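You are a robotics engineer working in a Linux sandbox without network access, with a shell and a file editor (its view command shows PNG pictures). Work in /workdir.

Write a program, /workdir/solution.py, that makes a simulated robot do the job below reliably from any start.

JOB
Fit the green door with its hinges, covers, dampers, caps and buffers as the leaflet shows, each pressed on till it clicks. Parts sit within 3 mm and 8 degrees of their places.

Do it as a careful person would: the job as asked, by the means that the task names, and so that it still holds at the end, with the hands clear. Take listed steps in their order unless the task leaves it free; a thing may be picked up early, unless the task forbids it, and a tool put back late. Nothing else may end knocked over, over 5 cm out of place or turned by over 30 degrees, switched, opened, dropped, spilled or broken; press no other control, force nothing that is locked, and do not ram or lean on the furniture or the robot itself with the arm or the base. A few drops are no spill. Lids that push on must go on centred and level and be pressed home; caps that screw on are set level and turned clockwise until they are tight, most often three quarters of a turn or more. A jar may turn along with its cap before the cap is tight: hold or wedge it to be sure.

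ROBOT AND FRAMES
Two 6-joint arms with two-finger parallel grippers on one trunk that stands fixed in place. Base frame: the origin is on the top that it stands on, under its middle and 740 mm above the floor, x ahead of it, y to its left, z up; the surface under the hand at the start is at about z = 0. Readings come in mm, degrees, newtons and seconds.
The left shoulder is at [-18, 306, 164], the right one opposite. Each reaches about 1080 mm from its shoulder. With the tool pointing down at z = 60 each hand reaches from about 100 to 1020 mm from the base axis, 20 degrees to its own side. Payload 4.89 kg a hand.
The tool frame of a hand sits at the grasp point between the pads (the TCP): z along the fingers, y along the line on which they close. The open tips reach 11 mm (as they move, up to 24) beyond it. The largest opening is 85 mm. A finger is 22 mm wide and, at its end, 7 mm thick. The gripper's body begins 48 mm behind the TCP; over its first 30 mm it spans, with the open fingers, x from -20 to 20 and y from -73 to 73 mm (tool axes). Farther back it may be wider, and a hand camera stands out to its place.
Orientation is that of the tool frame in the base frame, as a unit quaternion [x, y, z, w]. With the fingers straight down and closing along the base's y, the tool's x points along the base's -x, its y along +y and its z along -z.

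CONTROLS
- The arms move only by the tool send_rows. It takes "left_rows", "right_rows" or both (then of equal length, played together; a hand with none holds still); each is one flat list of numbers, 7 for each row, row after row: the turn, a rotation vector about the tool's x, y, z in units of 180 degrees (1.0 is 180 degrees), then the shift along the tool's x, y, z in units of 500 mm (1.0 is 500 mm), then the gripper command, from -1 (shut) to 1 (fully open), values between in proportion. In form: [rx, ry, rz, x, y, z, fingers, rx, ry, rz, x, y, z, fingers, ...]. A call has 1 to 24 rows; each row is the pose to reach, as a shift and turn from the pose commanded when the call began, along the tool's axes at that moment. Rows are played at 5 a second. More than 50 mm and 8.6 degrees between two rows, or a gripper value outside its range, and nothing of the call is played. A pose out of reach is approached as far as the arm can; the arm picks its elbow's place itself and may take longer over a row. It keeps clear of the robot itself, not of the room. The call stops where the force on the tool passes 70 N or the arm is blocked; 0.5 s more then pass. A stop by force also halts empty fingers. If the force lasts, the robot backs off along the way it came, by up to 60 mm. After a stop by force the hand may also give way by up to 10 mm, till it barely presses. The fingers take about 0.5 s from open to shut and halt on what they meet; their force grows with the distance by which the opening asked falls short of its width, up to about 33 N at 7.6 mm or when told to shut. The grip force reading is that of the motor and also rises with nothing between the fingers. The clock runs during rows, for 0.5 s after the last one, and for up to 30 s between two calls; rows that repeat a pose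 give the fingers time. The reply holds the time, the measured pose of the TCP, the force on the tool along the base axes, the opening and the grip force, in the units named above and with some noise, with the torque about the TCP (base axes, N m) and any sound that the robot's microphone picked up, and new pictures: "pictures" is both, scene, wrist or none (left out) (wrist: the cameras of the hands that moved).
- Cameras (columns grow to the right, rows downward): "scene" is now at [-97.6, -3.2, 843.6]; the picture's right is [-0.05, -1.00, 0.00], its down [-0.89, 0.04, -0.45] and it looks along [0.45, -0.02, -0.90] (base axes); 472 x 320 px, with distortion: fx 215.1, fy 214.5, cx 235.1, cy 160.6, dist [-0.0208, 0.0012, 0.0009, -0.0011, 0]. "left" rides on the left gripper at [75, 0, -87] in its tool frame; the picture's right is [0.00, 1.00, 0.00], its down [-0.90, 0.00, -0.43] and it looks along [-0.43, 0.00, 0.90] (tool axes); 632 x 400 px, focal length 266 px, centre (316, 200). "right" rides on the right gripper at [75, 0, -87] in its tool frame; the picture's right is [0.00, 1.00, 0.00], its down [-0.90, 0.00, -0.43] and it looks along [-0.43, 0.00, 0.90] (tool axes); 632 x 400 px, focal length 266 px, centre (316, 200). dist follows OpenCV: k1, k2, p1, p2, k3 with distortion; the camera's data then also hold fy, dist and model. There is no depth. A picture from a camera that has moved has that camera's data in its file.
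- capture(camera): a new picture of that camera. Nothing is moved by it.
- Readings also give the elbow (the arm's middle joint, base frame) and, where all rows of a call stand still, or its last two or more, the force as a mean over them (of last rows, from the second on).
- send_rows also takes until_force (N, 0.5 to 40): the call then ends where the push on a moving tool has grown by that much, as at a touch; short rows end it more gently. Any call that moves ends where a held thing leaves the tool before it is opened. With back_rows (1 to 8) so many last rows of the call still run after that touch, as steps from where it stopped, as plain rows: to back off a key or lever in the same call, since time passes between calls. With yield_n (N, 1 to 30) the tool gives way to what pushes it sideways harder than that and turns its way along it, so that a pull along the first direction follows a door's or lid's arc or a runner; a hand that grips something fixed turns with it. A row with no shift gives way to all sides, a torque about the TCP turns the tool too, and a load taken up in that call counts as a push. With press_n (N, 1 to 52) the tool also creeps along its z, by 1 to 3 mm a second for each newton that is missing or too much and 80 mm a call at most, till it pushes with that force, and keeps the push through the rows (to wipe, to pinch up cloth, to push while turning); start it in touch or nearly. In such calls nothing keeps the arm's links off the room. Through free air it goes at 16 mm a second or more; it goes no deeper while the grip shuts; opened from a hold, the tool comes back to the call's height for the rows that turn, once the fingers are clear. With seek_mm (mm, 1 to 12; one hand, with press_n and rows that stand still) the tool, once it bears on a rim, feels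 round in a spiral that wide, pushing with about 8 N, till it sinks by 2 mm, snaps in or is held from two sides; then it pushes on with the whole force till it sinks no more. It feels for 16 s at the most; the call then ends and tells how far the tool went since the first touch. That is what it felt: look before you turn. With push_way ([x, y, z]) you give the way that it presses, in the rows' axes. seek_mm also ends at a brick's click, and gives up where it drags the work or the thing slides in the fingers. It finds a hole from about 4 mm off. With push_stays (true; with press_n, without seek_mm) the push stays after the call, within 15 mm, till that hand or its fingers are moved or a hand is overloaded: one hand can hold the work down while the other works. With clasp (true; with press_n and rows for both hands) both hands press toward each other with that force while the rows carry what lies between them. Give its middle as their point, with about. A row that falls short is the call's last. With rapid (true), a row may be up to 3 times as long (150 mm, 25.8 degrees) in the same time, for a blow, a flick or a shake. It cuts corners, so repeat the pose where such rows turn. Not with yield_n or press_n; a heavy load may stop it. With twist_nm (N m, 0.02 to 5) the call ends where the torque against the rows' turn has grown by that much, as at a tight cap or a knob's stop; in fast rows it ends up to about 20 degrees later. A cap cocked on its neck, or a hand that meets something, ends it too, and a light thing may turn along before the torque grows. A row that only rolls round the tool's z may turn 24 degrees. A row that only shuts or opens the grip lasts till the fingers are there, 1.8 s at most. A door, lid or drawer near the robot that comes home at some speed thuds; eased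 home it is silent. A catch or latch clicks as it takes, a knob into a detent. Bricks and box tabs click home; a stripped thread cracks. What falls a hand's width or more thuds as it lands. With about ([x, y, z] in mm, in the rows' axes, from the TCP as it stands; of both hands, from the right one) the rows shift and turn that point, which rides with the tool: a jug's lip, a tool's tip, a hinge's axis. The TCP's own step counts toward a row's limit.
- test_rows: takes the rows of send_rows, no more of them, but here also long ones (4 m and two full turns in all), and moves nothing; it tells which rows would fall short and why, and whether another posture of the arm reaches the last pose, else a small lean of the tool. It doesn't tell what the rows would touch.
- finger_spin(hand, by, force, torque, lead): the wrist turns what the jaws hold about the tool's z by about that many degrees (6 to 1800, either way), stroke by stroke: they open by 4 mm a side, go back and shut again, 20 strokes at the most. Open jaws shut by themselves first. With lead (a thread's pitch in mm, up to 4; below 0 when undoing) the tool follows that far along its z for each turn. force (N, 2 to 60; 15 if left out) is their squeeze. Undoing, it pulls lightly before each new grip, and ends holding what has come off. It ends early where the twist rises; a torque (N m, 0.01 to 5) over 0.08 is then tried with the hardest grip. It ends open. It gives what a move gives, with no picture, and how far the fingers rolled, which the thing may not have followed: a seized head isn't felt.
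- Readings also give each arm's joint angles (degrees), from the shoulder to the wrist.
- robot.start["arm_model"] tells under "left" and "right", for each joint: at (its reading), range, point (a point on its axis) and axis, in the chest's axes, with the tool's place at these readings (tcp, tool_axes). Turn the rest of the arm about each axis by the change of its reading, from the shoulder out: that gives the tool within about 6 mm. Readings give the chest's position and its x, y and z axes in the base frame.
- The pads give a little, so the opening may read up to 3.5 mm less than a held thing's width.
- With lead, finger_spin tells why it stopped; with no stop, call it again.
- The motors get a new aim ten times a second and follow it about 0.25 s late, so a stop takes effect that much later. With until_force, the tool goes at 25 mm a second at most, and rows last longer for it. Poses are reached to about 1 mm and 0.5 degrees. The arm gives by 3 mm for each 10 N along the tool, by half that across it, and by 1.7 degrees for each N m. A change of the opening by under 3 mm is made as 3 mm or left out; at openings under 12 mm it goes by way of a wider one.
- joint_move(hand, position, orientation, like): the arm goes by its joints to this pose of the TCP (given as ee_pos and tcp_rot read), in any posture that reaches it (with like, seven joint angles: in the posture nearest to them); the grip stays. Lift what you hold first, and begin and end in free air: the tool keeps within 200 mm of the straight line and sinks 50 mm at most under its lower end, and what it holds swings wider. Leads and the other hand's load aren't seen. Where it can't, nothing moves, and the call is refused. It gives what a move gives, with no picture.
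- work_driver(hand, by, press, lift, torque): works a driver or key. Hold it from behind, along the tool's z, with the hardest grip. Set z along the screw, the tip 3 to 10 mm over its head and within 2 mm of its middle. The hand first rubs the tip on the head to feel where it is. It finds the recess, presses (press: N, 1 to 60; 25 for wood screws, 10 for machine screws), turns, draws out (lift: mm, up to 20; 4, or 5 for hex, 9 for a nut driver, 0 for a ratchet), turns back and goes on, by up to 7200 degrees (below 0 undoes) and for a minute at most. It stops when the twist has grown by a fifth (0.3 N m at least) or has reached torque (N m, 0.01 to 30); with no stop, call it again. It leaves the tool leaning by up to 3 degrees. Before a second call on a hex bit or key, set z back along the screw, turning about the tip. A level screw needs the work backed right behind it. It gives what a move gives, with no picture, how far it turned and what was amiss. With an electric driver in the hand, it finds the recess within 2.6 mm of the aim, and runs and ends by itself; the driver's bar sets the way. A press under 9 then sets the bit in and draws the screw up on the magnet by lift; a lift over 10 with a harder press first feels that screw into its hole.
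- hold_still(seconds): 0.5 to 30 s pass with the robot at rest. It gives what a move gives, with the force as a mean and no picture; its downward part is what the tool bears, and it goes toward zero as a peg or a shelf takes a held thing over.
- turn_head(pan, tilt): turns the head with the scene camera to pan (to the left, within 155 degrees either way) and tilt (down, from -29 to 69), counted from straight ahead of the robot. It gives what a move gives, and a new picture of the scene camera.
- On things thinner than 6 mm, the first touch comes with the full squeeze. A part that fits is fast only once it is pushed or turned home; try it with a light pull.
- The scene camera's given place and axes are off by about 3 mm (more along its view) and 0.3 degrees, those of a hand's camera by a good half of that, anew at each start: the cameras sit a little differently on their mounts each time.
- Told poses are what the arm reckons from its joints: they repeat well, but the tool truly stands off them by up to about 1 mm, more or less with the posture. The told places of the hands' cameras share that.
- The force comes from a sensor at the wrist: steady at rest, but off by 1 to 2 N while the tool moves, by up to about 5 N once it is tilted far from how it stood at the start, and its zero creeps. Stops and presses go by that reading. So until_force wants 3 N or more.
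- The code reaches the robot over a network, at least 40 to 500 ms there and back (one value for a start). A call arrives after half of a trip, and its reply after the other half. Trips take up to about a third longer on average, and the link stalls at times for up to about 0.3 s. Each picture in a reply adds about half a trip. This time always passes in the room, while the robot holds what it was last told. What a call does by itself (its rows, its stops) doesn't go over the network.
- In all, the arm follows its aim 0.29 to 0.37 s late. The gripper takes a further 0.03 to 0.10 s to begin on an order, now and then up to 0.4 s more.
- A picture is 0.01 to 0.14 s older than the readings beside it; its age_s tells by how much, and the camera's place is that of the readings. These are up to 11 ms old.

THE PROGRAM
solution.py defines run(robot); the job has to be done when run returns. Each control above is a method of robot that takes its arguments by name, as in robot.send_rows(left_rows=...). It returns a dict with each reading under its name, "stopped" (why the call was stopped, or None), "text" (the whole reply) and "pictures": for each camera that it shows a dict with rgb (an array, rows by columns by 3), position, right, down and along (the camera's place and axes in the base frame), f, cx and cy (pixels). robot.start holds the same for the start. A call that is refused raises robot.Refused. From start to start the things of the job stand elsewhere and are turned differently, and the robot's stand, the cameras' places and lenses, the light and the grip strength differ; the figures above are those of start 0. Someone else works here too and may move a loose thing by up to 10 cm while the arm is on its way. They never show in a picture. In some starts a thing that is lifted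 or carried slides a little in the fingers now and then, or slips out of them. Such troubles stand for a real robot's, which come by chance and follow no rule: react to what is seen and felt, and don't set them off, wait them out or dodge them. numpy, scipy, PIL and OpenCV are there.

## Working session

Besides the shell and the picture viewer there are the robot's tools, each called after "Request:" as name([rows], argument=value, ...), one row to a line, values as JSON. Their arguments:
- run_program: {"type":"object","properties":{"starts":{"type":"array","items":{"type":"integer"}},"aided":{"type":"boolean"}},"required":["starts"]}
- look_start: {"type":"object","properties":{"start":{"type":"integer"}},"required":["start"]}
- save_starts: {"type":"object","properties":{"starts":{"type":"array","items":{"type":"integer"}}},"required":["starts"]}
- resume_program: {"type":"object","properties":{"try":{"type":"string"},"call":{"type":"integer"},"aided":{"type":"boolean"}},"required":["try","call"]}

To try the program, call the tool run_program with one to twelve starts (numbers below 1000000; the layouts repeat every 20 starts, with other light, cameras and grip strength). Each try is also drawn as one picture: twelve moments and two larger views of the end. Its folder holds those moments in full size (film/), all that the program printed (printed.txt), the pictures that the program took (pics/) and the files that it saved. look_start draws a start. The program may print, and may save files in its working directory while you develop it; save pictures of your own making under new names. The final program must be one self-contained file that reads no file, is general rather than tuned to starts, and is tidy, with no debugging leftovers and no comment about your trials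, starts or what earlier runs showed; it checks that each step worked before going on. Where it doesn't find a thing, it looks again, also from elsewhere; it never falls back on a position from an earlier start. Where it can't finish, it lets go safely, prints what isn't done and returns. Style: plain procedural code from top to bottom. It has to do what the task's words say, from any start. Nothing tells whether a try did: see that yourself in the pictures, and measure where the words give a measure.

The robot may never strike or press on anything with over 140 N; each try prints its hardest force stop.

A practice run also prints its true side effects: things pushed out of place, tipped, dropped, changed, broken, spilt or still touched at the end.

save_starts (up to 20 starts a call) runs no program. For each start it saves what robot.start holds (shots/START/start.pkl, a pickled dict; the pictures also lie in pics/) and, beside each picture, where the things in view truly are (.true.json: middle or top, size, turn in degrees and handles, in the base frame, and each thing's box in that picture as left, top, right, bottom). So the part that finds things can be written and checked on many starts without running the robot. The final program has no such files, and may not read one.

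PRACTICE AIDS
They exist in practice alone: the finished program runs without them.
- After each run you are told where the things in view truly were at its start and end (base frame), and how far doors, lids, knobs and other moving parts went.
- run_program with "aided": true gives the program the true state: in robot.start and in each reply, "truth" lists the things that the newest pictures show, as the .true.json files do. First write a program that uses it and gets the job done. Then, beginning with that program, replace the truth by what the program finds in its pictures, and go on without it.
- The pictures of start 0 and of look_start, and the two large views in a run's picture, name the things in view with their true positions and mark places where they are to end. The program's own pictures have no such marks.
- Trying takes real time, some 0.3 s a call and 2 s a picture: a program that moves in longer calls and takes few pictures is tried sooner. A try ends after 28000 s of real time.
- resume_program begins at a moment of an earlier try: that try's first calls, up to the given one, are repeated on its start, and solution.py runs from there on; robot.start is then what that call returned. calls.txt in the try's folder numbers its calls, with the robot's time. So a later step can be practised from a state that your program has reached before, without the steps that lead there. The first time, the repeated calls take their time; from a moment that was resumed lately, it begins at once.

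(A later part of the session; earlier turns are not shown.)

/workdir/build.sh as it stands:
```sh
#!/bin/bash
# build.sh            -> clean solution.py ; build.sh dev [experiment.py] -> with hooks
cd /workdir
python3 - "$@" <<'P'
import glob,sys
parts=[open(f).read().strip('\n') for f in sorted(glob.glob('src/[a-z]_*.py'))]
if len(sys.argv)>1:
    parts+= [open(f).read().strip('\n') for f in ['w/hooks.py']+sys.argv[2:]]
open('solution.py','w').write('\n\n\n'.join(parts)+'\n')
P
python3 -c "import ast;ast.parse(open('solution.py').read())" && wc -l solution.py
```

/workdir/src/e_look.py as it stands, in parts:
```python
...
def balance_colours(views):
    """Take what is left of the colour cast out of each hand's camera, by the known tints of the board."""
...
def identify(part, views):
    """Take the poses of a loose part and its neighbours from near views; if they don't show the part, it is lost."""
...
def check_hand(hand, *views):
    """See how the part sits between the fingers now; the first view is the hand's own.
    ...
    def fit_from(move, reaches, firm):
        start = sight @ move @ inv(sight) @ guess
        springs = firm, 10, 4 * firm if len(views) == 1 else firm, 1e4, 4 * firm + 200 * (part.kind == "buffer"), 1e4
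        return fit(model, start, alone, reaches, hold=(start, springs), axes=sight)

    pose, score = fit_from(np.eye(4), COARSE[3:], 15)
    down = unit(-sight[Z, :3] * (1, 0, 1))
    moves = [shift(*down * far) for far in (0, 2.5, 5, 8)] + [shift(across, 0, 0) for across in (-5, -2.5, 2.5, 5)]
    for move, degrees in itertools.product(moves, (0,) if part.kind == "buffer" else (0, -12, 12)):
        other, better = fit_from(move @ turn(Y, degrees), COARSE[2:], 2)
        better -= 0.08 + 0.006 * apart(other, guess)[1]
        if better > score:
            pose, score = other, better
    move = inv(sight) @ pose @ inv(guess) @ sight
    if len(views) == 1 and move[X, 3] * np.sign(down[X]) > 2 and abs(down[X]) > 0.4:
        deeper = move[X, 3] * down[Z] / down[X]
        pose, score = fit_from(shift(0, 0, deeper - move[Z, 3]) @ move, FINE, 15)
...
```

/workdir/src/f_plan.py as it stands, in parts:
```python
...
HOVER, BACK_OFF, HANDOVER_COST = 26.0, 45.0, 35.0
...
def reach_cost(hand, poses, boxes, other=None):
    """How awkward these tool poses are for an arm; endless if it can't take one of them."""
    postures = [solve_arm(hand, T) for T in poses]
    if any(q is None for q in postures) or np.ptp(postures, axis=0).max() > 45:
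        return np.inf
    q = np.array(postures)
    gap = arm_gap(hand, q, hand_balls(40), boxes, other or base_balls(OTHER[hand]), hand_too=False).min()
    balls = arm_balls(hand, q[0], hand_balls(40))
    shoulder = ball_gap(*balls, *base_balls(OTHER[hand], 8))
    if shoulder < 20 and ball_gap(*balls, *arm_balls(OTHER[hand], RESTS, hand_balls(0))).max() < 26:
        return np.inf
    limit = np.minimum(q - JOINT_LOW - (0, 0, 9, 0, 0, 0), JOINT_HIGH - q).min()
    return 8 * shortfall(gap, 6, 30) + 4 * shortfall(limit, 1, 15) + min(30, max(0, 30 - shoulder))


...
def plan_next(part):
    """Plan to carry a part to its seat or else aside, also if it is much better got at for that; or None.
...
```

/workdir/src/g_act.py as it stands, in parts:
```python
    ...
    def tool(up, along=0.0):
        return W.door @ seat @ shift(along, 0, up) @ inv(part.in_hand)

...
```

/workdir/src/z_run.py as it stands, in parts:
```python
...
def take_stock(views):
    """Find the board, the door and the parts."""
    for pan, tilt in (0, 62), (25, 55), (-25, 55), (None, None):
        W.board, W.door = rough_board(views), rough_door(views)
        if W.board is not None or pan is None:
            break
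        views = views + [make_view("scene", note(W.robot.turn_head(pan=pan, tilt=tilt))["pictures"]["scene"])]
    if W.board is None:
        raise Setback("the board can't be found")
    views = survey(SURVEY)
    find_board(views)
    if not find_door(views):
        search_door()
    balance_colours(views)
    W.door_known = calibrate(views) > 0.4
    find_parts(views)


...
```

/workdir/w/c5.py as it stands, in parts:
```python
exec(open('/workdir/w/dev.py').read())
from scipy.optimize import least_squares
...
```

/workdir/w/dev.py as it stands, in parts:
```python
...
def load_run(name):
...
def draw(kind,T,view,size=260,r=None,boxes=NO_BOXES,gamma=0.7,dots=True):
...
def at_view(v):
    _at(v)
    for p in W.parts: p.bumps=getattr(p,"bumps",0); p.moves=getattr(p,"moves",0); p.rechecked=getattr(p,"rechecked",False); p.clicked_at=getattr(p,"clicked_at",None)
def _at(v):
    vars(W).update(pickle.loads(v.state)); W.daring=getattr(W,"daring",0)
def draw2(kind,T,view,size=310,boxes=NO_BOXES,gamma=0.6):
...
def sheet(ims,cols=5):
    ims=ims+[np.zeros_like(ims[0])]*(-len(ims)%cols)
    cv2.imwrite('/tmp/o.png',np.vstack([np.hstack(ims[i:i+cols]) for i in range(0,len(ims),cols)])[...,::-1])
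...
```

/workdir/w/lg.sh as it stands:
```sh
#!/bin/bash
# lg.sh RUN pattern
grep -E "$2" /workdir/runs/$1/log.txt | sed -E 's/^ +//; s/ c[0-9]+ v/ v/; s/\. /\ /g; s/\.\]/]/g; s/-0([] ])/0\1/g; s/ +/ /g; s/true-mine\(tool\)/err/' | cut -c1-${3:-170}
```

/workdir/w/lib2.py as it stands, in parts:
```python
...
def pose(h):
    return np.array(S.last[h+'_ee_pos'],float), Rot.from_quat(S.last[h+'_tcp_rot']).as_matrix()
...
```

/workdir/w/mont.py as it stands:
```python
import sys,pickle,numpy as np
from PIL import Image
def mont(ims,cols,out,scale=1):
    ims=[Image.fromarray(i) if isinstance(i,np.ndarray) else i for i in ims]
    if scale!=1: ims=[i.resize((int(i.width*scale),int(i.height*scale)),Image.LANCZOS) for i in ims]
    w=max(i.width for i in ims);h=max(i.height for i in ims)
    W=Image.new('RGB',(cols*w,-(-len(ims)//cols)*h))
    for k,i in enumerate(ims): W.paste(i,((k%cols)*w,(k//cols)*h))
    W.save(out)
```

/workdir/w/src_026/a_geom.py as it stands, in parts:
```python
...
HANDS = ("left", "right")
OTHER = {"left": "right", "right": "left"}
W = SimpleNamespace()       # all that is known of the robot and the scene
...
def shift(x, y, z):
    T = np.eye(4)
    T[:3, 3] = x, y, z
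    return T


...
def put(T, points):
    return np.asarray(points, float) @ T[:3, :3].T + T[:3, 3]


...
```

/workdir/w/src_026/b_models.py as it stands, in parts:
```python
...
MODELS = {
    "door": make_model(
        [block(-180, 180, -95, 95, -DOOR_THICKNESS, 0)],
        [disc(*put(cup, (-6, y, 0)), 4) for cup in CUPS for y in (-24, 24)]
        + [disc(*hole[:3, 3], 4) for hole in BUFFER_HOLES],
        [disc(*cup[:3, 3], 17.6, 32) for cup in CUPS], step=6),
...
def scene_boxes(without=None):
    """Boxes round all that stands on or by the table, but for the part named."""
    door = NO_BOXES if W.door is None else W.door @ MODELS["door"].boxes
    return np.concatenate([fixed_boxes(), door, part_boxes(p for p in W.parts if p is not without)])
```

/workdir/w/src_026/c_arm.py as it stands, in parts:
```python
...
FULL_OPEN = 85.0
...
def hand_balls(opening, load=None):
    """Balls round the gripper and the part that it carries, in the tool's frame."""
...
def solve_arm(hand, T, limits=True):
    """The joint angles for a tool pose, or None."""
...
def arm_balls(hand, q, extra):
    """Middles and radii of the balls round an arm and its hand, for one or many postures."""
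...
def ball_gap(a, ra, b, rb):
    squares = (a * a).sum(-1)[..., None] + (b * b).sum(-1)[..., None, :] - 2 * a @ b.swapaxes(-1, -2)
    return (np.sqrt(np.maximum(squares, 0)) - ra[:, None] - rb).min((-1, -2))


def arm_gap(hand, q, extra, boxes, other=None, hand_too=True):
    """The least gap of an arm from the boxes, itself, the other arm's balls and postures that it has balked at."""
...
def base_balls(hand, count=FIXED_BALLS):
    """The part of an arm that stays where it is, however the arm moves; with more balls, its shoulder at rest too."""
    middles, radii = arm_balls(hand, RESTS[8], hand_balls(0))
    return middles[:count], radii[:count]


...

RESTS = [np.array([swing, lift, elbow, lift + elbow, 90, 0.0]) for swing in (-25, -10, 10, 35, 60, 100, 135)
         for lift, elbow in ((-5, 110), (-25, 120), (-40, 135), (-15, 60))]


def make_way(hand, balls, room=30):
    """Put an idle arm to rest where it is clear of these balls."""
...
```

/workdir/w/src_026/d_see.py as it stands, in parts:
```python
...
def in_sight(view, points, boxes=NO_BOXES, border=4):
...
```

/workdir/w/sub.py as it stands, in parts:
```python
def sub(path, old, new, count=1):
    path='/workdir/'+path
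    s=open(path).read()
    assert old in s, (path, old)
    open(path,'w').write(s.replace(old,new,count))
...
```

```bash
cd /workdir && python3 - <<'E'
exec(open('w/sub.py').read())
sub('src/f_plan.py','''    if shoulder < 20 and ball_gap(*balls, *arm_balls(OTHER[hand], RESTS, hand_balls(0))).max() < 26:
        return np.inf
''','''    if shoulder < 20 and ball_gap(*balls, *W.resting[OTHER[hand]]).max() < 26 - W.daring:
        return np.inf
''')
sub('src/c_arm.py','''RESTS = [np.array([swing, lift, elbow, lift + elbow, 90, 0.0]) for swing in (-25, -10, 10, 35, 60, 100, 135)
         for lift, elbow in ((-5, 110), (-25, 120), (-40, 135), (-15, 60))]
''','''RESTS = np.array([(swing, lift, elbow, lift + elbow, 90, 0.0) for swing in (-25, -10, 10, 35, 50, 60, 75, 100, 135)
                  for lift, elbow in ((-5, 110), (-25, 120), (-40, 135), (-15, 60), (0, 85), (0, 50))])


def resting_balls(hand):
    """The balls round an arm in each of those resting postures that the room allows."""
    extra = hand_balls(FULL_OPEN)
    return arm_balls(hand, RESTS[arm_gap(hand, RESTS, extra, scene_boxes()) > 14], extra)
''')
sub('src/c_arm.py','arm_balls(hand, RESTS[8], hand_balls(0))','arm_balls(hand, (10, -5, 110, 105, 90, 0), hand_balls(0))')
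sub('src/z_run.py','''    balance_colours(views)
''','''    W.resting = {hand: resting_balls(hand) for hand in HANDS}
    balance_colours(views)
''')
sub('src/e_look.py','''    for move, degrees in itertools.product(moves,''','''    moves += [shift(0, 0, far) for far in (5, 10) if part.kind == "hinge" and score < 0.5]
    for move, degrees in itertools.product(moves,''')
sub('w/dev.py','W.daring=getattr(W,"daring",0)','W.daring=getattr(W,"daring",0); W.resting={h:resting_balls(h) for h in HANDS} if W.board is not None else None')
E
cat > /tmp/t.py <<'E'
exec(open('/workdir/w/dev.py').read())
views,log=load_run('026_start137')
at_view(views[31])
p=min([p for p in W.parts if p.kind=='hinge'],key=lambda p:-p.pose[1,3])
W.balked={h:[] for h in HANDS}
identify(p,views[28:30])
print({h:len(W.resting[h][0]) for h in HANDS})
t=time.time(); plan=plan_next(p); print(plan.pick.hand,plan.cost,plan.place.seat is not None,W.daring,time.time()-t)
T=p.pose@plan.pick.grasp@shift(0,0,-BACK_OFF); q=solve_arm(plan.pick.hand,T)
def follow(hand,path): print('follow',hand,[x.round() for x in path])
make_way(OTHER[plan.pick.hand],arm_balls(plan.pick.hand,q,hand_balls(85)),65)
views,log=load_run('026_start114')
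for n in (38,40,42,23,52):
    v=views[n]; at_view(v); p=W.load[v.camera]; b=p.in_hand
    s=check_hand(v.camera,v)
    mine=put(v.tool@p.in_hand,MODELS['hinge'].middle)
    c=min((np.array(o["centre"],float) for o in v.truth if "centre" in o),key=lambda c:norm(c-mine))
    print(n,round(s,2),(inv(b)@p.in_hand)[:3,3].round(1),((c-mine)@v.tool[:3,:3]).round(1))
E
python3 /tmp/t.py
```

```text
{'left': 22, 'right': 42}
right 62.6590678926772 True 0 13.975455045700073
follow left [array([ 35., -15.,  60.,  45.,  90., -74.]), array([ 60.,   0.,  50.,  50.,  90., -74.])]
38 0.43 [ 6.  -0.4 -8.3] [-1.6  0.3  1.8]
40 0.63 [ 7.1 -0.4 -8.3] [ 0.4  1.  -0.4]
42 0.62 [ 6.9 -0.4 -8.5] [ 0.7  0.3 -1.1]
23 0.7 [1.2 0.  0.7] [0.5 0.1 0.3]
52 0.73 [-0.4 -0.5 -0.2] [-0.2  0.8 -0.4]
```

```bash
cd /workdir && ./build.sh && awk 'length>120' solution.py | head; ./build.sh dev; cp -r src w/src_027
```

```text
2532 solution.py
2656 solution.py
```

Request:
run_program(starts=[149,157,140,141,142,143,144,145,150,154,156,159], aided=true)

```text
start 149: the program ran to its end; ended at 914 s after 518 calls; force stops 0; side effects: none; picture: runs/027_start149/film.png
truly, at the start (base frame, mm): green cupboard door middle [301.0, 5.0, 25.0], turned -80.0 degrees; cup hinge middle [453.0, 298.0, 32.0], turned -90.0 degrees; cup hinge middle [405.0, -286.0, 32.0], turned -100.0 degrees; cup cover middle [292.0, 340.0, 13.0], turned -100.0 degrees; cup cover middle [234.0, -312.0, 13.0], turned -54.0 degrees; hinge damper middle [351.0, 309.0, 20.0], turned 135.0 degrees; hinge damper middle [298.0, -261.0, 20.0], turned 102.0 degrees; arm cap middle [229.0, 304.0, 15.0], turned 163.0 degrees; arm cap middle [359.0, -365.0, 13.0], turned 7.0 degrees; door buffer middle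 [242.0, -246.0, 16.0], turned -108.0 degrees; cracked rubber mount middle [293.0, -605.0, 28.0], turned -90.0 degrees; cracked rubber mount middle [248.0, -605.0, 28.0], turned -90.0 degrees; new rubber mount middle [293.0, -645.0, 28.0], turned -90.0 degrees; cracked rubber mount middle [203.0, -605.0, 28.0], turned -90.0 degrees; new rubber mount middle [248.0, -645.0, 28.0], turned -90.0 degrees; spares block middle [225.0, -625.0, 8.0], turned -90.0 degrees
truly, at the end (base frame, mm): green cupboard door middle [301.0, 4.0, 25.0], turned -80.0 degrees; cup hinge middle [383.0, 136.0, 41.0], turned -80.0 degrees; cup hinge middle [425.0, -90.0, 41.0], turned -80.0 degrees; cup cover middle [384.0, -98.0, 39.0], turned -80.0 degrees; cup cover middle [343.0, 129.0, 39.0], turned -79.0 degrees; hinge damper middle [379.0, 135.0, 58.0], turned -79.0 degrees; hinge damper middle [421.0, -91.0, 58.0], turned -79.0 degrees; arm cap middle [458.0, -84.0, 53.0], turned 100.0 degrees; arm cap middle [416.0, 142.0, 53.0], turned -79.0 degrees; door buffer middle [200.0, 146.0, 34.0], turned -90.0 degrees; door buffer middle [257.0, -165.0, 34.0], turned 1.0 degrees; leaflet middle [625.0, 40.0, 133.0], turned -90.0 degrees; hinge parts board middle [366.0, 40.0, 13.0], turned -90.0 degrees
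Setback: a damper is not where it was thought to be.
All parts are fitted.
dev: sim 914.4 real 2356 cpu 103 views 112

start 157: the program ran to its end; ended at 1281 s after 603 calls; force stops 0; side effects: none; picture: runs/027_start157/film.png
truly, at the start (base frame, mm): green cupboard door middle [303.0, 60.0, 22.0], turned 173.0 degrees; cup hinge middle [192.0, 261.0, 16.0], turned 146.0 degrees; cup hinge middle [268.0, -202.0, 22.0], turned -116.0 degrees; cup cover middle [228.0, 229.0, 13.0], turned -122.0 degrees; cup cover middle [225.0, -280.0, 12.0], turned 18.0 degrees; hinge damper middle [346.0, 266.0, 20.0], turned -117.0 degrees; hinge damper middle [297.0, -317.0, 20.0], turned -68.0 degrees; arm cap middle [521.0, 255.0, 10.0], turned -165.0 degrees; arm cap middle [501.0, -343.0, 15.0], turned -11.0 degrees; leaflet middle [625.0, -10.0, 133.0], turned -90.0 degrees; pad plate middle [395.0, -725.0, 5.0], turned -90.0 degrees; hinge parts board middle [365.0, -10.0, 13.0], turned -90.0 degrees; spares block middle [225.0, -675.0, 8.0], turned -90.0 degrees; leaflet middle [559.0, -850.0, 133.0], turned -90.0 degrees; cracked rubber mount middle [158.0, -655.0, 28.0], turned -90.0 degrees
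truly, at the end (base frame, mm): green cupboard door middle [303.0, 60.0, 22.0], turned 173.0 degrees; cup hinge middle [101.0, 220.0, 18.0], turned -37.0 degrees; cup hinge middle [405.0, -59.0, 34.0], turned 173.0 degrees; cup cover middle [228.0, 229.0, 13.0], turned -122.0 degrees; cup cover middle [225.0, -280.0, 12.0], turned 18.0 degrees; hinge damper middle [346.0, 266.0, 20.0], turned -117.0 degrees; hinge damper middle [297.0, -317.0, 20.0], turned -68.0 degrees; arm cap middle [521.0, 255.0, 10.0], turned -165.0 degrees; door buffer middle [283.0, 352.0, 16.0], turned 96.0 degrees; leaflet middle [625.0, -10.0, 133.0], turned -90.0 degrees; hinge parts board middle [365.0, -10.0, 13.0], turned -90.0 degrees
Setback: a hinge is not where it was thought to be.
Setback: a hinge is not where it was thought to be.
Setback: a hinge is not where it was thought to be.
Setback: a hinge is not where it was thought to be.
Setback: a hinge is not where it was thought to be.
Setback: a hinge can't be found.
Setback: a hinge is not where it was thought to be.
Setback: a hinge is not where it was thought to be.
Setback: a hinge can't be found.
Setback: a hinge can't be found.
Setback: a hinge can't be found.
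Setback: a hinge can't be found.
Setback: a hinge can't be found.
Setback: a hinge is not where it was thought to be.
Setback: a hinge can't be found.
Setback: a hinge is not where it was thought to be.
Not fitted: hinge, cover, cover, damper, damper, cap, cap, buffer, buffer.
dev: sim 1280.8 real 2952 cpu 592 views 276

start 140: the program ran to its end; ended at 933 s after 499 calls; force stops 0; side effects: none; picture: runs/027_start140/film.png
truly, at the start (base frame, mm): green cupboard door middle [329.0, -35.0, 25.0], turned 91.0 degrees; cup hinge middle [187.0, 265.0, 17.0], turned 67.0 degrees; cup hinge middle [489.0, -292.0, 26.0], turned 91.0 degrees; cup cover middle [273.0, 358.0, 13.0], turned -137.0 degrees; cup cover middle [315.0, -402.0, 12.0], turned 145.0 degrees; hinge damper middle [375.0, 283.0, 20.0], turned -178.0 degrees; arm cap middle [475.0, 324.0, 15.0], turned -91.0 degrees; arm cap middle [228.0, -370.0, 15.0], turned 169.0 degrees; door buffer middle [478.0, -394.0, 16.0], turned 90.0 degrees; hinge parts board middle [365.0, -10.0, 13.0], turned -90.0 degrees; leaflet middle [625.0, -10.0, 133.0], turned -90.0 degrees; cracked rubber mount middle [293.0, -655.0, 28.0], turned -90.0 degrees; cracked rubber mount middle [248.0, -655.0, 28.0], turned -90.0 degrees; new rubber mount middle [293.0, -695.0, 28.0], turned -90.0 degrees
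truly, at the end (base frame, mm): green cupboard door middle [330.0, -35.0, 25.0], turned 90.0 degrees; cup hinge middle [225.0, 79.0, 41.0], turned 90.0 degrees; cup hinge middle [226.0, -151.0, 41.0], turned 90.0 degrees; cup cover middle [266.0, 79.0, 39.0], turned -89.0 degrees; cup cover middle [267.0, -151.0, 39.0], turned 90.0 degrees; hinge damper middle [229.0, 79.0, 58.0], turned 90.0 degrees; hinge damper middle [230.0, -151.0, 58.0], turned 90.0 degrees; arm cap middle [191.0, 79.0, 53.0], turned -90.0 degrees; arm cap middle [193.0, -151.0, 53.0], turned 90.0 degrees; door buffer middle [404.0, -193.0, 34.0], turned 118.0 degrees; door buffer middle [402.0, 123.0, 34.0], turned 80.0 degrees; leaflet middle [625.0, -10.0, 133.0], turned -90.0 degrees; hinge parts board middle [366.0, -10.0, 13.0], turned -90.0 degrees
All parts are fitted.
dev: sim 933.2 real 2273 cpu 126 views 104

start 141: the program ran to its end; ended at 1316 s after 587 calls; force stops 0; side effects: none; picture: runs/027_start141/film.png
truly, at the start (base frame, mm): green cupboard door middle [256.0, 58.0, 25.0], turned -53.0 degrees; cup hinge middle [428.0, 342.0, 26.0], turned 25.0 degrees; cup hinge middle [421.0, -220.0, 26.0], turned 87.0 degrees; cup cover middle [262.0, 431.0, 12.0], turned 46.0 degrees; cup cover middle [161.0, -274.0, 11.0], turned 60.0 degrees; hinge damper middle [443.0, 438.0, 20.0], turned 134.0 degrees; hinge damper middle [198.0, -180.0, 20.0], turned 13.0 degrees; arm cap middle [184.0, 409.0, 15.0], turned 130.0 degrees; arm cap middle [245.0, -335.0, 15.0], turned 46.0 degrees; leaflet middle [575.0, 40.0, 133.0], turned -90.0 degrees; hinge parts board middle [315.0, 40.0, 13.0], turned -90.0 degrees; leaflet middle [509.0, -800.0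, 133.0], turned -90.0 degrees; cracked rubber mount middle [243.0, -605.0, 28.0], turned -90.0 degrees; pad plate middle [345.0, -675.0, 5.0], turned -90.0 degrees; new rubber mount middle [243.0, -645.0, 28.0], turned -90.0 degrees; spares block middle [175.0, -625.0, 8.0], turned -90.0 degrees
truly, at the end (base frame, mm): green cupboard door middle [254.0, 59.0, 25.0], turned -54.0 degrees; cup hinge middle [272.0, 214.0, 41.0], turned -53.0 degrees; cup hinge middle [407.0, 28.0, 41.0], turned -54.0 degrees; cup cover middle [374.0, 4.0, 39.0], turned 126.0 degrees; cup cover middle [239.0, 190.0, 39.0], turned -53.0 degrees; hinge damper middle [268.0, 212.0, 58.0], turned -54.0 degrees; hinge damper middle [404.0, 26.0, 58.0], turned -54.0 degrees; arm cap middle [434.0, 48.0, 53.0], turned -54.0 degrees; arm cap middle [299.0, 234.0, 53.0], turned 126.0 degrees; door buffer middle [103.0, 144.0, 34.0], turned 63.0 degrees; leaflet middle [575.0, 40.0, 133.0], turned -90.0 degrees; hinge parts board middle [317.0, 40.0, 13.0], turned -90.0 degrees
Setback: the cap did not come up freely.
Setback: a buffer is not where it was thought to be.
All parts are fitted.
dev: sim 1315.5 real 3040 cpu 126 views 121

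start 142: the program ran to its end; ended at 1172 s after 581 calls; force stops 0; side effects: none; picture: runs/027_start142/film.png
truly, at the start (base frame, mm): green cupboard door middle [314.0, 52.0, 25.0], turned 94.0 degrees; cup hinge middle [193.0, 417.0, 16.0], turned 145.0 degrees; cup hinge middle [279.0, -210.0, 22.0], turned 101.0 degrees; cup cover middle [348.0, -303.0, 12.0], turned -59.0 degrees; hinge damper middle [484.0, 473.0, 20.0], turned -117.0 degrees; hinge damper middle [504.0, -246.0, 20.0], turned 125.0 degrees; arm cap middle [266.0, 293.0, 15.0], turned -90.0 degrees; arm cap middle [473.0, -316.0, 13.0], turned -24.0 degrees; door buffer middle [504.0, -79.0, 16.0], turned 114.0 degrees; leaflet middle [625.0, 90.0, 133.0], turned -90.0 degrees; hinge parts board middle [365.0, 90.0, 13.0], turned -90.0 degrees; pad plate middle [395.0, -625.0, 5.0], turned -90.0 degrees; leaflet middle [559.0, -750.0, 133.0], turned -90.0 degrees; spares block middle [225.0, -575.0, 8.0], turned -90.0 degrees
truly, at the end (base frame, mm): green cupboard door middle [316.0, 53.0, 25.0], turned 93.0 degrees; cup hinge middle [216.0, -67.0, 41.0], turned 93.0 degrees; cup hinge middle [205.0, 162.0, 41.0], turned 93.0 degrees; cup cover middle [246.0, 164.0, 39.0], turned 93.0 degrees; cup cover middle [257.0, -65.0, 39.0], turned -87.0 degrees; hinge damper middle [209.0, 163.0, 58.0], turned 93.0 degrees; hinge damper middle [220.0, -67.0, 58.0], turned 93.0 degrees; arm cap middle [183.0, -69.0, 53.0], turned 93.0 degrees; arm cap middle [172.0, 161.0, 53.0], turned 93.0 degrees; door buffer middle [396.0, -102.0, 34.0], turned 103.0 degrees; door buffer middle [381.0, 214.0, 34.0], turned -17.0 degrees; hinge parts board middle [366.0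, 90.0, 13.0], turned -90.0 degrees
Setback: the hinge is not seen to lie on its seat.
Setback: the fingers were stopped on the way to the hinge.
All parts are fitted.
dev: sim 1172.4 real 2788 cpu 140 views 115

start 143: the program ran to its end; ended at 1036 s after 515 calls; force stops 0; side effects: none; picture: runs/027_start143/film.png
truly, at the start (base frame, mm): green cupboard door middle [330.0, 90.0, 25.0], turned -90.0 degrees; cup hinge middle [530.0, 430.0, 19.0], turned -87.0 degrees; cup hinge middle [350.0, -301.0, 15.0], turned 18.0 degrees; cup cover middle [273.0, 478.0, 13.0], turned 26.0 degrees; cup cover middle [212.0, -149.0, 11.0], turned 55.0 degrees; hinge damper middle [317.0, 354.0, 20.0], turned 89.0 degrees; hinge damper middle [301.0, -179.0, 20.0], turned -134.0 degrees; arm cap middle [341.0, 443.0, 15.0], turned 113.0 degrees; arm cap middle [261.0, -249.0, 15.0], turned -7.0 degrees; door buffer middle [266.0, 317.0, 16.0], turned -90.0 degrees; door buffer middle [418.0, -170.0, 19.0], turned 136.0 degrees; hinge parts board middle [365.0, 90.0, 13.0], turned -90.0 degrees; cracked rubber mount middle [293.0, -555.0, 28.0], turned -90.0 degrees; leaflet middle [625.0, 90.0, 133.0], turned -90.0 degrees; cracked rubber mount middle [248.0, -555.0, 28.0], turned -90.0 degrees; new rubber mount middle [293.0, -595.0, 28.0], turned -90.0 degrees
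truly, at the end (base frame, mm): green cupboard door middle [331.0, 89.0, 25.0], turned -90.0 degrees; cup hinge middle [436.0, 205.0, 41.0], turned -90.0 degrees; cup hinge middle [436.0, -25.0, 41.0], turned -90.0 degrees; cup cover middle [395.0, -25.0, 39.0], turned 90.0 degrees; cup cover middle [395.0, 205.0, 39.0], turned -90.0 degrees; hinge damper middle [432.0, 205.0, 58.0], turned -90.0 degrees; hinge damper middle [432.0, -25.0, 58.0], turned -90.0 degrees; arm cap middle [470.0, -25.0, 53.0], turned -90.0 degrees; arm cap middle [469.0, 205.0, 53.0], turned 90.0 degrees; door buffer middle [258.0, 247.0, 34.0], turned -170.0 degrees; pad plate middle [395.0, -625.0, 5.0], turned -90.0 degrees; hinge parts board middle [366.0, 90.0, 13.0], turned -90.0 degrees; leaflet middle [559.0, -750.0, 133.0], turned -90.0 degrees
All parts are fitted.
dev: sim 1035.6 real 2461 cpu 99 views 106

start 144: the program ran to its end; ended at 1073 s after 583 calls; force stops 0; side effects: none; picture: runs/027_start144/film.png
truly, at the start (base frame, mm): green cupboard door middle [309.0, 162.0, 22.0], turned -168.0 degrees; cup hinge middle [387.0, 482.0, 22.0], turned 153.0 degrees; cup hinge middle [479.0, -274.0, 26.0], turned 129.0 degrees; cup cover middle [511.0, 358.0, 12.0], turned -48.0 degrees; cup cover middle [246.0, -258.0, 13.0], turned 50.0 degrees; hinge damper middle [284.0, 464.0, 20.0], turned 173.0 degrees; hinge damper middle [301.0, -154.0, 20.0], turned 144.0 degrees; arm cap middle [314.0, 382.0, 15.0], turned -22.0 degrees; arm cap middle [232.0, -139.0, 15.0], turned 103.0 degrees; door buffer middle [524.0, 446.0, 7.0], turned 17.0 degrees; leaflet middle [625.0, 90.0, 133.0], turned -90.0 degrees; hinge parts board middle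 [365.0, 90.0, 13.0], turned -90.0 degrees; pad plate middle [395.0, -625.0, 5.0], turned -90.0 degrees; leaflet middle [559.0, -750.0, 133.0], turned -90.0 degrees
truly, at the end (base frame, mm): green cupboard door middle [311.0, 163.0, 22.0], turned -168.0 degrees; cup hinge middle [445.0, 84.0, 34.0], turned -168.0 degrees; cup hinge middle [220.0, 36.0, 34.0], turned -168.0 degrees; cup cover middle [436.0, 124.0, 34.0], turned -168.0 degrees; cup cover middle [211.0, 76.0, 34.0], turned -168.0 degrees; hinge damper middle [444.0, 87.0, 51.0], turned -169.0 degrees; hinge damper middle [219.0, 39.0, 51.0], turned -168.0 degrees; arm cap middle [452.0, 51.0, 45.0], turned 12.0 degrees; arm cap middle [227.0, 3.0, 45.0], turned -168.0 degrees; door buffer middle [141.0, 202.0, 35.0], turned 81.0 degrees; door buffer middle [450.0, 267.0, 35.0], turned -142.0 degrees; hinge parts board middle [367.0, 93.0, 13.0], turned -90.0 degrees
Setback: the cover is no longer as it was seen.
Setback: a cover is not where it was thought to be.
All parts are fitted.
dev: sim 1073.0 real 2567 cpu 109 views 116

start 145: the program ran to its end; ended at 972 s after 583 calls; force stops 0; side effects: none; picture: runs/027_start145/film.png
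truly, at the start (base frame, mm): green cupboard door middle [293.0, 101.0, 25.0], turned 97.0 degrees; cup hinge middle [453.0, 348.0, 32.0], turned -90.0 degrees; cup hinge middle [453.0, -168.0, 32.0], turned -90.0 degrees; cup cover middle [280.0, 472.0, 13.0], turned 159.0 degrees; cup cover middle [501.0, -310.0, 11.0], turned 148.0 degrees; hinge damper middle [495.0, 418.0, 20.0], turned -99.0 degrees; hinge damper middle [364.0, -218.0, 20.0], turned 66.0 degrees; arm cap middle [359.0, 447.0, 15.0], turned -175.0 degrees; arm cap middle [344.0, -285.0, 15.0], turned -132.0 degrees; door buffer middle [471.0, 491.0, 16.0], turned -9.0 degrees; pad plate middle [395.0, -625.0, 5.0], turned -90.0 degrees; leaflet middle [559.0, -750.0, 133.0], turned -90.0 degrees; spares block middle [225.0, -575.0, 8.0], turned -90.0 degrees
truly, at the end (base frame, mm): green cupboard door middle [293.0, 102.0, 25.0], turned 97.0 degrees; cup hinge middle [174.0, 203.0, 34.0], turned 97.0 degrees; cup hinge middle [203.0, -25.0, 39.0], turned 97.0 degrees; cup cover middle [215.0, 208.0, 34.0], turned 97.0 degrees; cup cover middle [244.0, -20.0, 39.0], turned -83.0 degrees; hinge damper middle [178.0, 204.0, 51.0], turned 97.0 degrees; hinge damper middle [206.0, -24.0, 56.0], turned 97.0 degrees; arm cap middle [141.0, 199.0, 45.0], turned -83.0 degrees; arm cap middle [169.0, -29.0, 50.0], turned 97.0 degrees; door buffer middle [385.0, -45.0, 41.0], turned 60.0 degrees; door buffer middle [346.0, 268.0, 34.0], turned 120.0 degrees; leaflet middle [625.0, 90.0, 133.0], turned -90.0 degrees; hinge parts board middle [366.0, 91.0, 13.0], turned -90.0 degrees; cracked rubber mount middle [293.0, -555.0, 28.0], turned -90.0 degrees
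Setback: the cap or the door has shifted.
Setback: the door is not where it was.
Setback: the buffer has not clicked.
All parts are fitted.
dev: sim 972.0 real 2461 cpu 93 views 118

start 150: the program ran to its end; ended at 1295 s after 617 calls; force stops 0; side effects: none; picture: runs/027_start150/film.png
truly, at the start (base frame, mm): green cupboard door middle [248.0, -1.0, 22.0], turned 175.0 degrees; cup hinge middle [257.0, 307.0, 24.0], turned 12.0 degrees; cup hinge middle [403.0, -268.0, 32.0], turned -90.0 degrees; cup cover middle [246.0, 376.0, 13.0], turned 139.0 degrees; cup cover middle [198.0, -353.0, 13.0], turned 44.0 degrees; hinge damper middle [384.0, 408.0, 12.0], turned -106.0 degrees; hinge damper middle [284.0, -296.0, 20.0], turned -138.0 degrees; arm cap middle [456.0, 357.0, 15.0], turned -112.0 degrees; arm cap middle [280.0, -358.0, 15.0], turned -105.0 degrees; door buffer middle [422.0, -348.0, 16.0], turned 136.0 degrees; leaflet middle [575.0, -10.0, 133.0], turned -90.0 degrees; hinge parts board middle [315.0, -10.0, 13.0], turned -90.0 degrees; cracked rubber mount middle [243.0, -655.0, 28.0], turned -90.0 degrees
truly, at the end (base frame, mm): green cupboard door middle [249.0, -5.0, 22.0], turned 176.0 degrees; cup hinge middle [357.0, -117.0, 34.0], turned 176.0 degrees; cup hinge middle [128.0, -103.0, 34.0], turned 177.0 degrees; cup cover middle [130.0, -62.0, 34.0], turned 176.0 degrees; hinge damper middle [128.0, -99.0, 52.0], turned 177.0 degrees; hinge damper middle [357.0, -114.0, 52.0], turned 176.0 degrees; arm cap middle [355.0, -151.0, 46.0], turned -3.0 degrees; door buffer middle [96.0, 78.0, 34.0], turned -97.0 degrees; leaflet middle [575.0, -10.0, 133.0], turned -90.0 degrees; hinge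 parts board middle [316.0, -9.0, 13.0], turned -90.0 degrees
Setback: the hinge is not seen to lie on its seat.
All parts are fitted.
dev: sim 1295.2 real 3157 cpu 136 views 117

start 154: the program ran to its end; ended at 1868 s after 718 calls; force stops 0; side effects: none; picture: runs/027_start154/film.png
truly, at the start (base frame, mm): green cupboard door middle [357.0, 119.0, 25.0], turned 93.0 degrees; cup hinge middle [451.0, 350.0, 32.0], turned -90.0 degrees; cup hinge middle [528.0, -254.0, 19.0], turned -106.0 degrees; cup cover middle [288.0, -255.0, 13.0], turned 69.0 degrees; hinge damper middle [330.0, 436.0, 20.0], turned 150.0 degrees; hinge damper middle [274.0, -152.0, 20.0], turned 104.0 degrees; arm cap middle [348.0, -305.0, 15.0], turned -13.0 degrees; door buffer middle [374.0, -147.0, 16.0], turned -1.0 degrees; cracked rubber mount middle [293.0, -555.0, 28.0], turned -90.0 degrees; new rubber mount middle [293.0, -595.0, 28.0], turned -90.0 degrees; pad plate middle [395.0, -625.0, 5.0], turned -90.0 degrees; leaflet middle [559.0, -750.0, 133.0], turned -90.0 degrees; spares block middle [225.0, -575.0, 8.0], turned -90.0 degrees
truly, at the end (base frame, mm): green cupboard door middle [357.0, 119.0, 25.0], turned 93.0 degrees; cup hinge middle [246.0, 228.0, 41.0], turned 93.0 degrees; cup hinge middle [528.0, -254.0, 19.0], turned -106.0 degrees; cup cover middle [254.0, 389.0, 13.0], turned -147.0 degrees; cup cover middle [288.0, -255.0, 13.0], turned 69.0 degrees; hinge damper middle [330.0, 436.0, 20.0], turned 150.0 degrees; hinge damper middle [274.0, -152.0, 20.0], turned 104.0 degrees; arm cap middle [348.0, -305.0, 15.0], turned -13.0 degrees; door buffer middle [296.0, 347.0, 16.0], turned -60.0 degrees; leaflet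 middle [625.0, 90.0, 133.0], turned -90.0 degrees; hinge parts board middle [364.0, 92.0, 13.0], turned -90.0 degrees; cracked rubber mount middle [293.0, -555.0, 28.0], turned -90.0 degrees; pad plate middle [395.0, -625.0, 5.0], turned -90.0 degrees; new rubber mount middle [293.0, -595.0, 28.0], turned -90.0 degrees; cracked rubber mount middle [248.0, -555.0, 28.0], turned -90.0 degrees; new rubber mount middle [248.0, -595.0, 28.0], turned -90.0 degrees
Setback: a hinge can't be found.
Setback: a hinge can't be found.
Setback: a hinge can't be found.
Setback: a hinge is not where it was thought to be.
Setback: a hinge can't be found.
Setback: a hinge can't be found.
Setback: a hinge can't be found.
Setback: a hinge can't be found.
Setback: a hinge can't be found.
Setback: a hinge can't be found.
Not fitted: hinge, cover, cover, damper, damper, cap, cap, buffer, buffer.
dev: sim 1867.4 real 4218 cpu 1139 views 336

start 156: the program ran to its end; ended at 1120 s after 654 calls; force stops 0; side effects: none; picture: runs/027_start156/film.png
truly, at the start (base frame, mm): green cupboard door middle [326.0, 183.0, 22.0], turned 7.0 degrees; cup hinge middle [531.0, 479.0, 17.0], turned -21.0 degrees; cup hinge middle [255.0, -253.0, 22.0], turned -73.0 degrees; cup cover middle [240.0, 454.0, 12.0], turned -19.0 degrees; cup cover middle [295.0, -158.0, 13.0], turned 172.0 degrees; hinge damper middle [224.0, 334.0, 20.0], turned 10.0 degrees; hinge damper middle [494.0, -199.0, 20.0], turned -58.0 degrees; arm cap middle [365.0, 501.0, 10.0], turned 151.0 degrees; arm cap middle [213.0, -97.0, 10.0], turned -23.0 degrees; door buffer middle [505.0, 3.0, 16.0], turned 28.0 degrees; leaflet middle [625.0, 90.0, 133.0], turned -90.0 degrees; hinge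 parts board middle [365.0, 90.0, 13.0], turned -90.0 degrees; new rubber mount middle [293.0, -595.0, 28.0], turned -90.0 degrees; pad plate middle [395.0, -625.0, 5.0], turned -90.0 degrees
truly, at the end (base frame, mm): green cupboard door middle [331.0, 187.0, 22.0], turned 6.0 degrees; cup hinge middle [205.0, 278.0, 43.0], turned 6.0 degrees; cup hinge middle [433.0, 303.0, 43.0], turned 6.0 degrees; cup cover middle [209.0, 237.0, 39.0], turned 7.0 degrees; cup cover middle [438.0, 262.0, 39.0], turned -173.0 degrees; hinge damper middle [434.0, 298.0, 60.0], turned 6.0 degrees; hinge damper middle [205.0, 273.0, 60.0], turned 6.0 degrees; arm cap middle [201.0, 310.0, 57.0], turned -174.0 degrees; arm cap middle [430.0, 336.0, 57.0], turned 6.0 degrees; door buffer middle [182.0, 96.0, 29.0], turned 35.0 degrees; door buffer middle [496.0, 131.0, 29.0], turned -17.0 degrees; hinge parts board middle [369.0, 94.0, 13.0], turned -90.0 degrees; leaflet middle [625.0, 90.0, 133.0], turned -90.0 degrees
All parts are fitted.
dev: sim 1120.4 real 2775 cpu 114 views 115

start 159: the program ran to its end; ended at 894 s after 513 calls; force stops 0; side effects: none; picture: runs/027_start159/film.png
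truly, at the start (base frame, mm): green cupboard door middle [332.0, 80.0, 25.0], turned 87.0 degrees; cup hinge middle [501.0, 432.0, 15.0], turned 60.0 degrees; cup hinge middle [516.0, -201.0, 17.0], turned -59.0 degrees; cup cover middle [237.0, 361.0, 13.0], turned -125.0 degrees; cup cover middle [323.0, -183.0, 13.0], turned 152.0 degrees; hinge damper middle [253.0, -256.0, 20.0], turned 102.0 degrees; arm cap middle [317.0, 392.0, 15.0], turned 27.0 degrees; arm cap middle [332.0, -274.0, 15.0], turned 158.0 degrees; door buffer middle [340.0, -234.0, 16.0], turned 103.0 degrees; leaflet middle [625.0, 90.0, 133.0], turned -90.0 degrees; leaflet middle [559.0, -750.0, 133.0], turned -90.0 degrees; hinge parts board middle [347.0, 105.0, 13.0], turned -91.0 degrees; pad plate middle [395.0, -625.0, 5.0], turned -90.0 degrees; spares block middle [225.0, -575.0, 8.0], turned -90.0 degrees; cracked rubber mount middle [203.0, -555.0, 28.0], turned -90.0 degrees; new rubber mount middle [203.0, -595.0, 28.0], turned -90.0 degrees
truly, at the end (base frame, mm): green cupboard door middle [333.0, 80.0, 25.0], turned 87.0 degrees; cup hinge middle [234.0, 201.0, 41.0], turned 87.0 degrees; cup hinge middle [222.0, -29.0, 41.0], turned 87.0 degrees; cup cover middle [275.0, 199.0, 39.0], turned -93.0 degrees; cup cover middle [263.0, -31.0, 39.0], turned 87.0 degrees; hinge damper middle [238.0, 201.0, 58.0], turned 86.0 degrees; hinge damper middle [226.0, -29.0, 58.0], turned 87.0 degrees; arm cap middle [201.0, 203.0, 53.0], turned 87.0 degrees; arm cap middle [188.0, -27.0, 53.0], turned 87.0 degrees; door buffer middle [397.0, -81.0, 34.0], turned -179.0 degrees; leaflet middle [625.0, 90.0, 133.0], turned -90.0 degrees; hinge parts board middle [348.0, 105.0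, 13.0], turned -91.0 degrees
Setback: the hinge has slipped from the fingers.
All parts are fitted.
dev: sim 894.5 real 2384 cpu 116 views 109
```

```bash
cd /workdir; for s in 154 157; do echo $s; w/lg.sh 027_start$s "take_stock|identify|search_part|Setback|calibrate|plan_carry|come_down|close_on|confirm" 210 | head -22; done
```

```text
154
[73 v19] calibrate 0.73 door [357.2 119.1 33.7][93.3 0 0] rise 1.7
[73 v19] take_stock hin[451 350 30] hinNone cov[254 388 13] cov[ 290 -256 12] dam[329 436 18] dam[ 275 -152 20] cap[280 445 15] cap[ 349 -306 16] buf[297 347 16] buf[ 376 -147 15] gains [1 1 1.01] [1.15 1 1 ]
[109 v21] identify hinge l [418.6 350.5 24.8][0.3 -0.6 -0.5] moved 1.0 m0.79
[109 v21] plan_carry hinge to seat c3 l w16/36 t1 at [31 0 32] room 0 e0 -> l w16/28 t0 at [31 0 32] room 0 e2 [278 230] cpu 3
[126 v22] come_down l short 0.2
[130 v22] close_on o16.0 f[ 1 -1 0]
[154 v25] come_down l short 2.8
[168 v26] come_down l short 3.3
[177 v27] confirm hinge DONE clicked True
Setback: a hinge can't be found.
Setback: a hinge can't be found.
Setback: a hinge can't be found.
[657 v129] search_part [521.4 202 35.4][90.8 -0.6 -14.5]
Setback: a hinge is not where it was thought to be.
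Setback: a hinge can't be found.
Setback: a hinge can't be found.
Setback: a hinge can't be found.
Setback: a hinge can't be found.
Setback: a hinge can't be found.
Setback: a hinge can't be found.
157
[68 v19] calibrate 0.90 door [303.2 59.6 31.9][173.3 0.1 -2.4] rise 0.3
[68 v19] take_stock hin[ 268 -201 20] hin[192 261 15] cov[ 225 -280 11] cov[228 229 12] dam[ 298 -317 19] dam[346 266 19] cap[521 255 10] cap[ 502 -343 15] buf[ 298 -362 16] buf[282 352 15] gains [0.97 1 1.06] 
[104 v21] identify hinge r [239.1 -187.6 24.3][-25.6 16.1 0] moved 0.8 m0.82
[104 v21] plan_carry hinge to seat c12 r w16/36 t16 at [31 0 32] room 0 e3 -> r w16/28 t2 at [31 0 32] room 0 e9 [409 -26] cpu 5
[118 v22] come_down r short 0.3
[119 v22] close_on o16.0 f[ 0 -1 1]
[139 v23] come_down l short 12.3
[152 v25] come_down r short 2.7
[164 v26] come_down r short 2.5
[176 v27] confirm hinge DONE clicked True
Setback: a hinge is not where it was thought to be.
[199 v33] search_part [120.7 245.5 22.7][-127.2 -1.5 -179.9]
Setback: a hinge is not where it was thought to be.
[249 v39] search_part [120.6 246 22.8][-127 -1.5 179.6]
Setback: a hinge is not where it was thought to be.
[324 v53] search_part [120.3 246 20.9][-127 -1.6 179.4]
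Setback: a hinge is not where it was thought to be.
[389 v67] search_part [119.8 246.1 19.9][-126.8 -2 179.5]
Setback: a hinge is not where it was thought to be.
Setback: a hinge can't be found.
[543 v105] search_part [120.7 245.8 22][-127.1 -1.5 179.7]
Setback: a hinge is not where it was thought to be.
```

```bash
cd /workdir && cat > /tmp/t.py <<'E'
exec(open('/workdir/w/dev.py').read())
ims=[]
views,log=load_run('027_start154')
c=np.array([528,-254,19.])
at_view(views[19]); print(W.gains)
vs=[v for v in views[:42] if in_sight(v,c[None],border=12)[0]]
print([(v.number,v.camera) for v in vs])
for v in vs[:5]:
    ims.append(draw('hinge',shift(*c)@shift(-35,0,-10),v,size=280,r=70,dots=False,gamma=1))
views,log=load_run('027_start157')
for v in views[27:42]:
    print(v.number,v.camera,[(o['centre'],o.get('turn')) for o in v.truth if o['name']=='cup hinge'],v.tool[:3,3].round(), end=' | ')
c=np.array([101,220,18.])
for n in (28,29,34,35,41):
    ims.append(draw('hinge',shift(*c)@shift(-35,0,-10),views[n],size=280,r=130,dots=False,gamma=0.8))
sheet(ims,5)
E
python3 /tmp/t.py; grep -n "def white_balance" -B12 -A22 src/d_see.py
```

```text
{'scene': array([0.99, 1.  , 1.02]), 'right': array([1.15, 1.  , 1.  ]), 'left': array([1.  , 1.  , 1.01])}
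[(7, 'right'), (8, 'right'), (10, 'right'), (11, 'right'), (35, 'right'), (36, 'right'), (37, 'right'), (38, 'right'), (39, 'right')]
27 right [([191.0, 261.0, 16.0], None), ([405.0, -59.0, 34.0], None)] [411. -19. 100.] | 28 left [([101.0, 220.0, 18.0], None), ([405.0, -59.0, 34.0], None)] [209. 232.  93.] | 29 left [([101.0, 220.0, 18.0], None), ([405.0, -59.0, 34.0], None)] [203. 215.  85.] | 30 left [([101.0, 220.0, 18.0], None), ([405.0, -59.0, 34.0], None)] [198. 252. 190.] | 31 left [([101.0, 220.0, 18.0], None), ([405.0, -59.0, 34.0], None)] [247. 216. 174.] | 32 left [([101.0, 220.0, 18.0], None), ([405.0, -59.0, 34.0], None)] [213. 144. 140.] | 33 left [([101.0, 220.0, 18.0], None), ([405.0, -59.0, 34.0], None)] [204. 191. 175.] | 34 left [([101.0, 220.0, 18.0], None), ([405.0, -59.0, 34.0], None)] [144. 200.  88.] | 35 left [([101.0, 220.0, 18.0], None), ([405.0, -59.0, 34.0], None)] [164. 219.  75.] | 36 left [([101.0, 220.0, 18.0], None), ([405.0, -59.0, 34.0], None)] [174. 193. 172.] | 37 left [([101.0, 220.0, 18.0], None), ([405.0, -59.0, 34.0], None)] [136. 158. 174.] | 38 left [([101.0, 220.0, 18.0], None), ([405.0, -59.0, 34.0], None)] [171. 220. 176.] | 39 left [([101.0, 220.0, 18.0], None), ([405.0, -59.0, 34.0], None)] [150. 220. 184.] | 40 left [([101.0, 220.0, 18.0], None), ([405.0, -59.0, 34.0], None)] [ 95. 173.  88.] | 41 left [([101.0, 220.0, 18.0], None), ([405.0, -59.0, 34.0], None)] [122. 177.  88.] | 57-def sample(image, pixels):
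58-    grid = np.asarray(pixels, np.float32).reshape(len(pixels), -1, 2)
59-    values = cv2.remap(image, grid, None, cv2.INTER_LINEAR, borderMode=cv2.BORDER_REPLICATE)
60-    return values.reshape(pixels.shape[:-1] + image.shape[2:])
61-
62-
63-def tints(image):
64-    """How much redder than green, and how much greener than blue, each pixel is."""
65-    logs = np.log(image + 8)
66-    return logs[..., 0] - logs[..., 1], logs[..., 1] - logs[..., 2]
67-
68-
69:def white_balance(rgb):
70-    """The gains that take the colour cast out of a camera, by the greys that fill most of its picture."""
71-    found = np.reshape(tints(cv2.GaussianBlur(rgb.astype(np.float32), (0, 0), 1.5)), (2, -1)).T
72-    usual = grey = np.array([0.03, 0.115])
73-    for radius in 0.25, 0.18, 0.12, 0.1:
74-        grey = np.median(found[norm(found - grey, axis=1) < radius], 0)
75-    return np.exp([usual[0] - grey[0], 0, grey[1] - usual[1]])
76-
77-
78-def above(value, limit, width):
79-    return np.clip((value - limit) / width + 0.5, 0, 1)
80-
81-
82-def wood(image):
83-    red, yellow = tints(image)
84-    return above(red, 0.07, 0.05) * above(yellow, 0.27, 0.1)
85-
86-
87-def green(image):
88-    red, yellow = tints(image)
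89-    return above(-red, 0.1, 0.05) * above(yellow, 0.1, 0.08)
90-
91-
```

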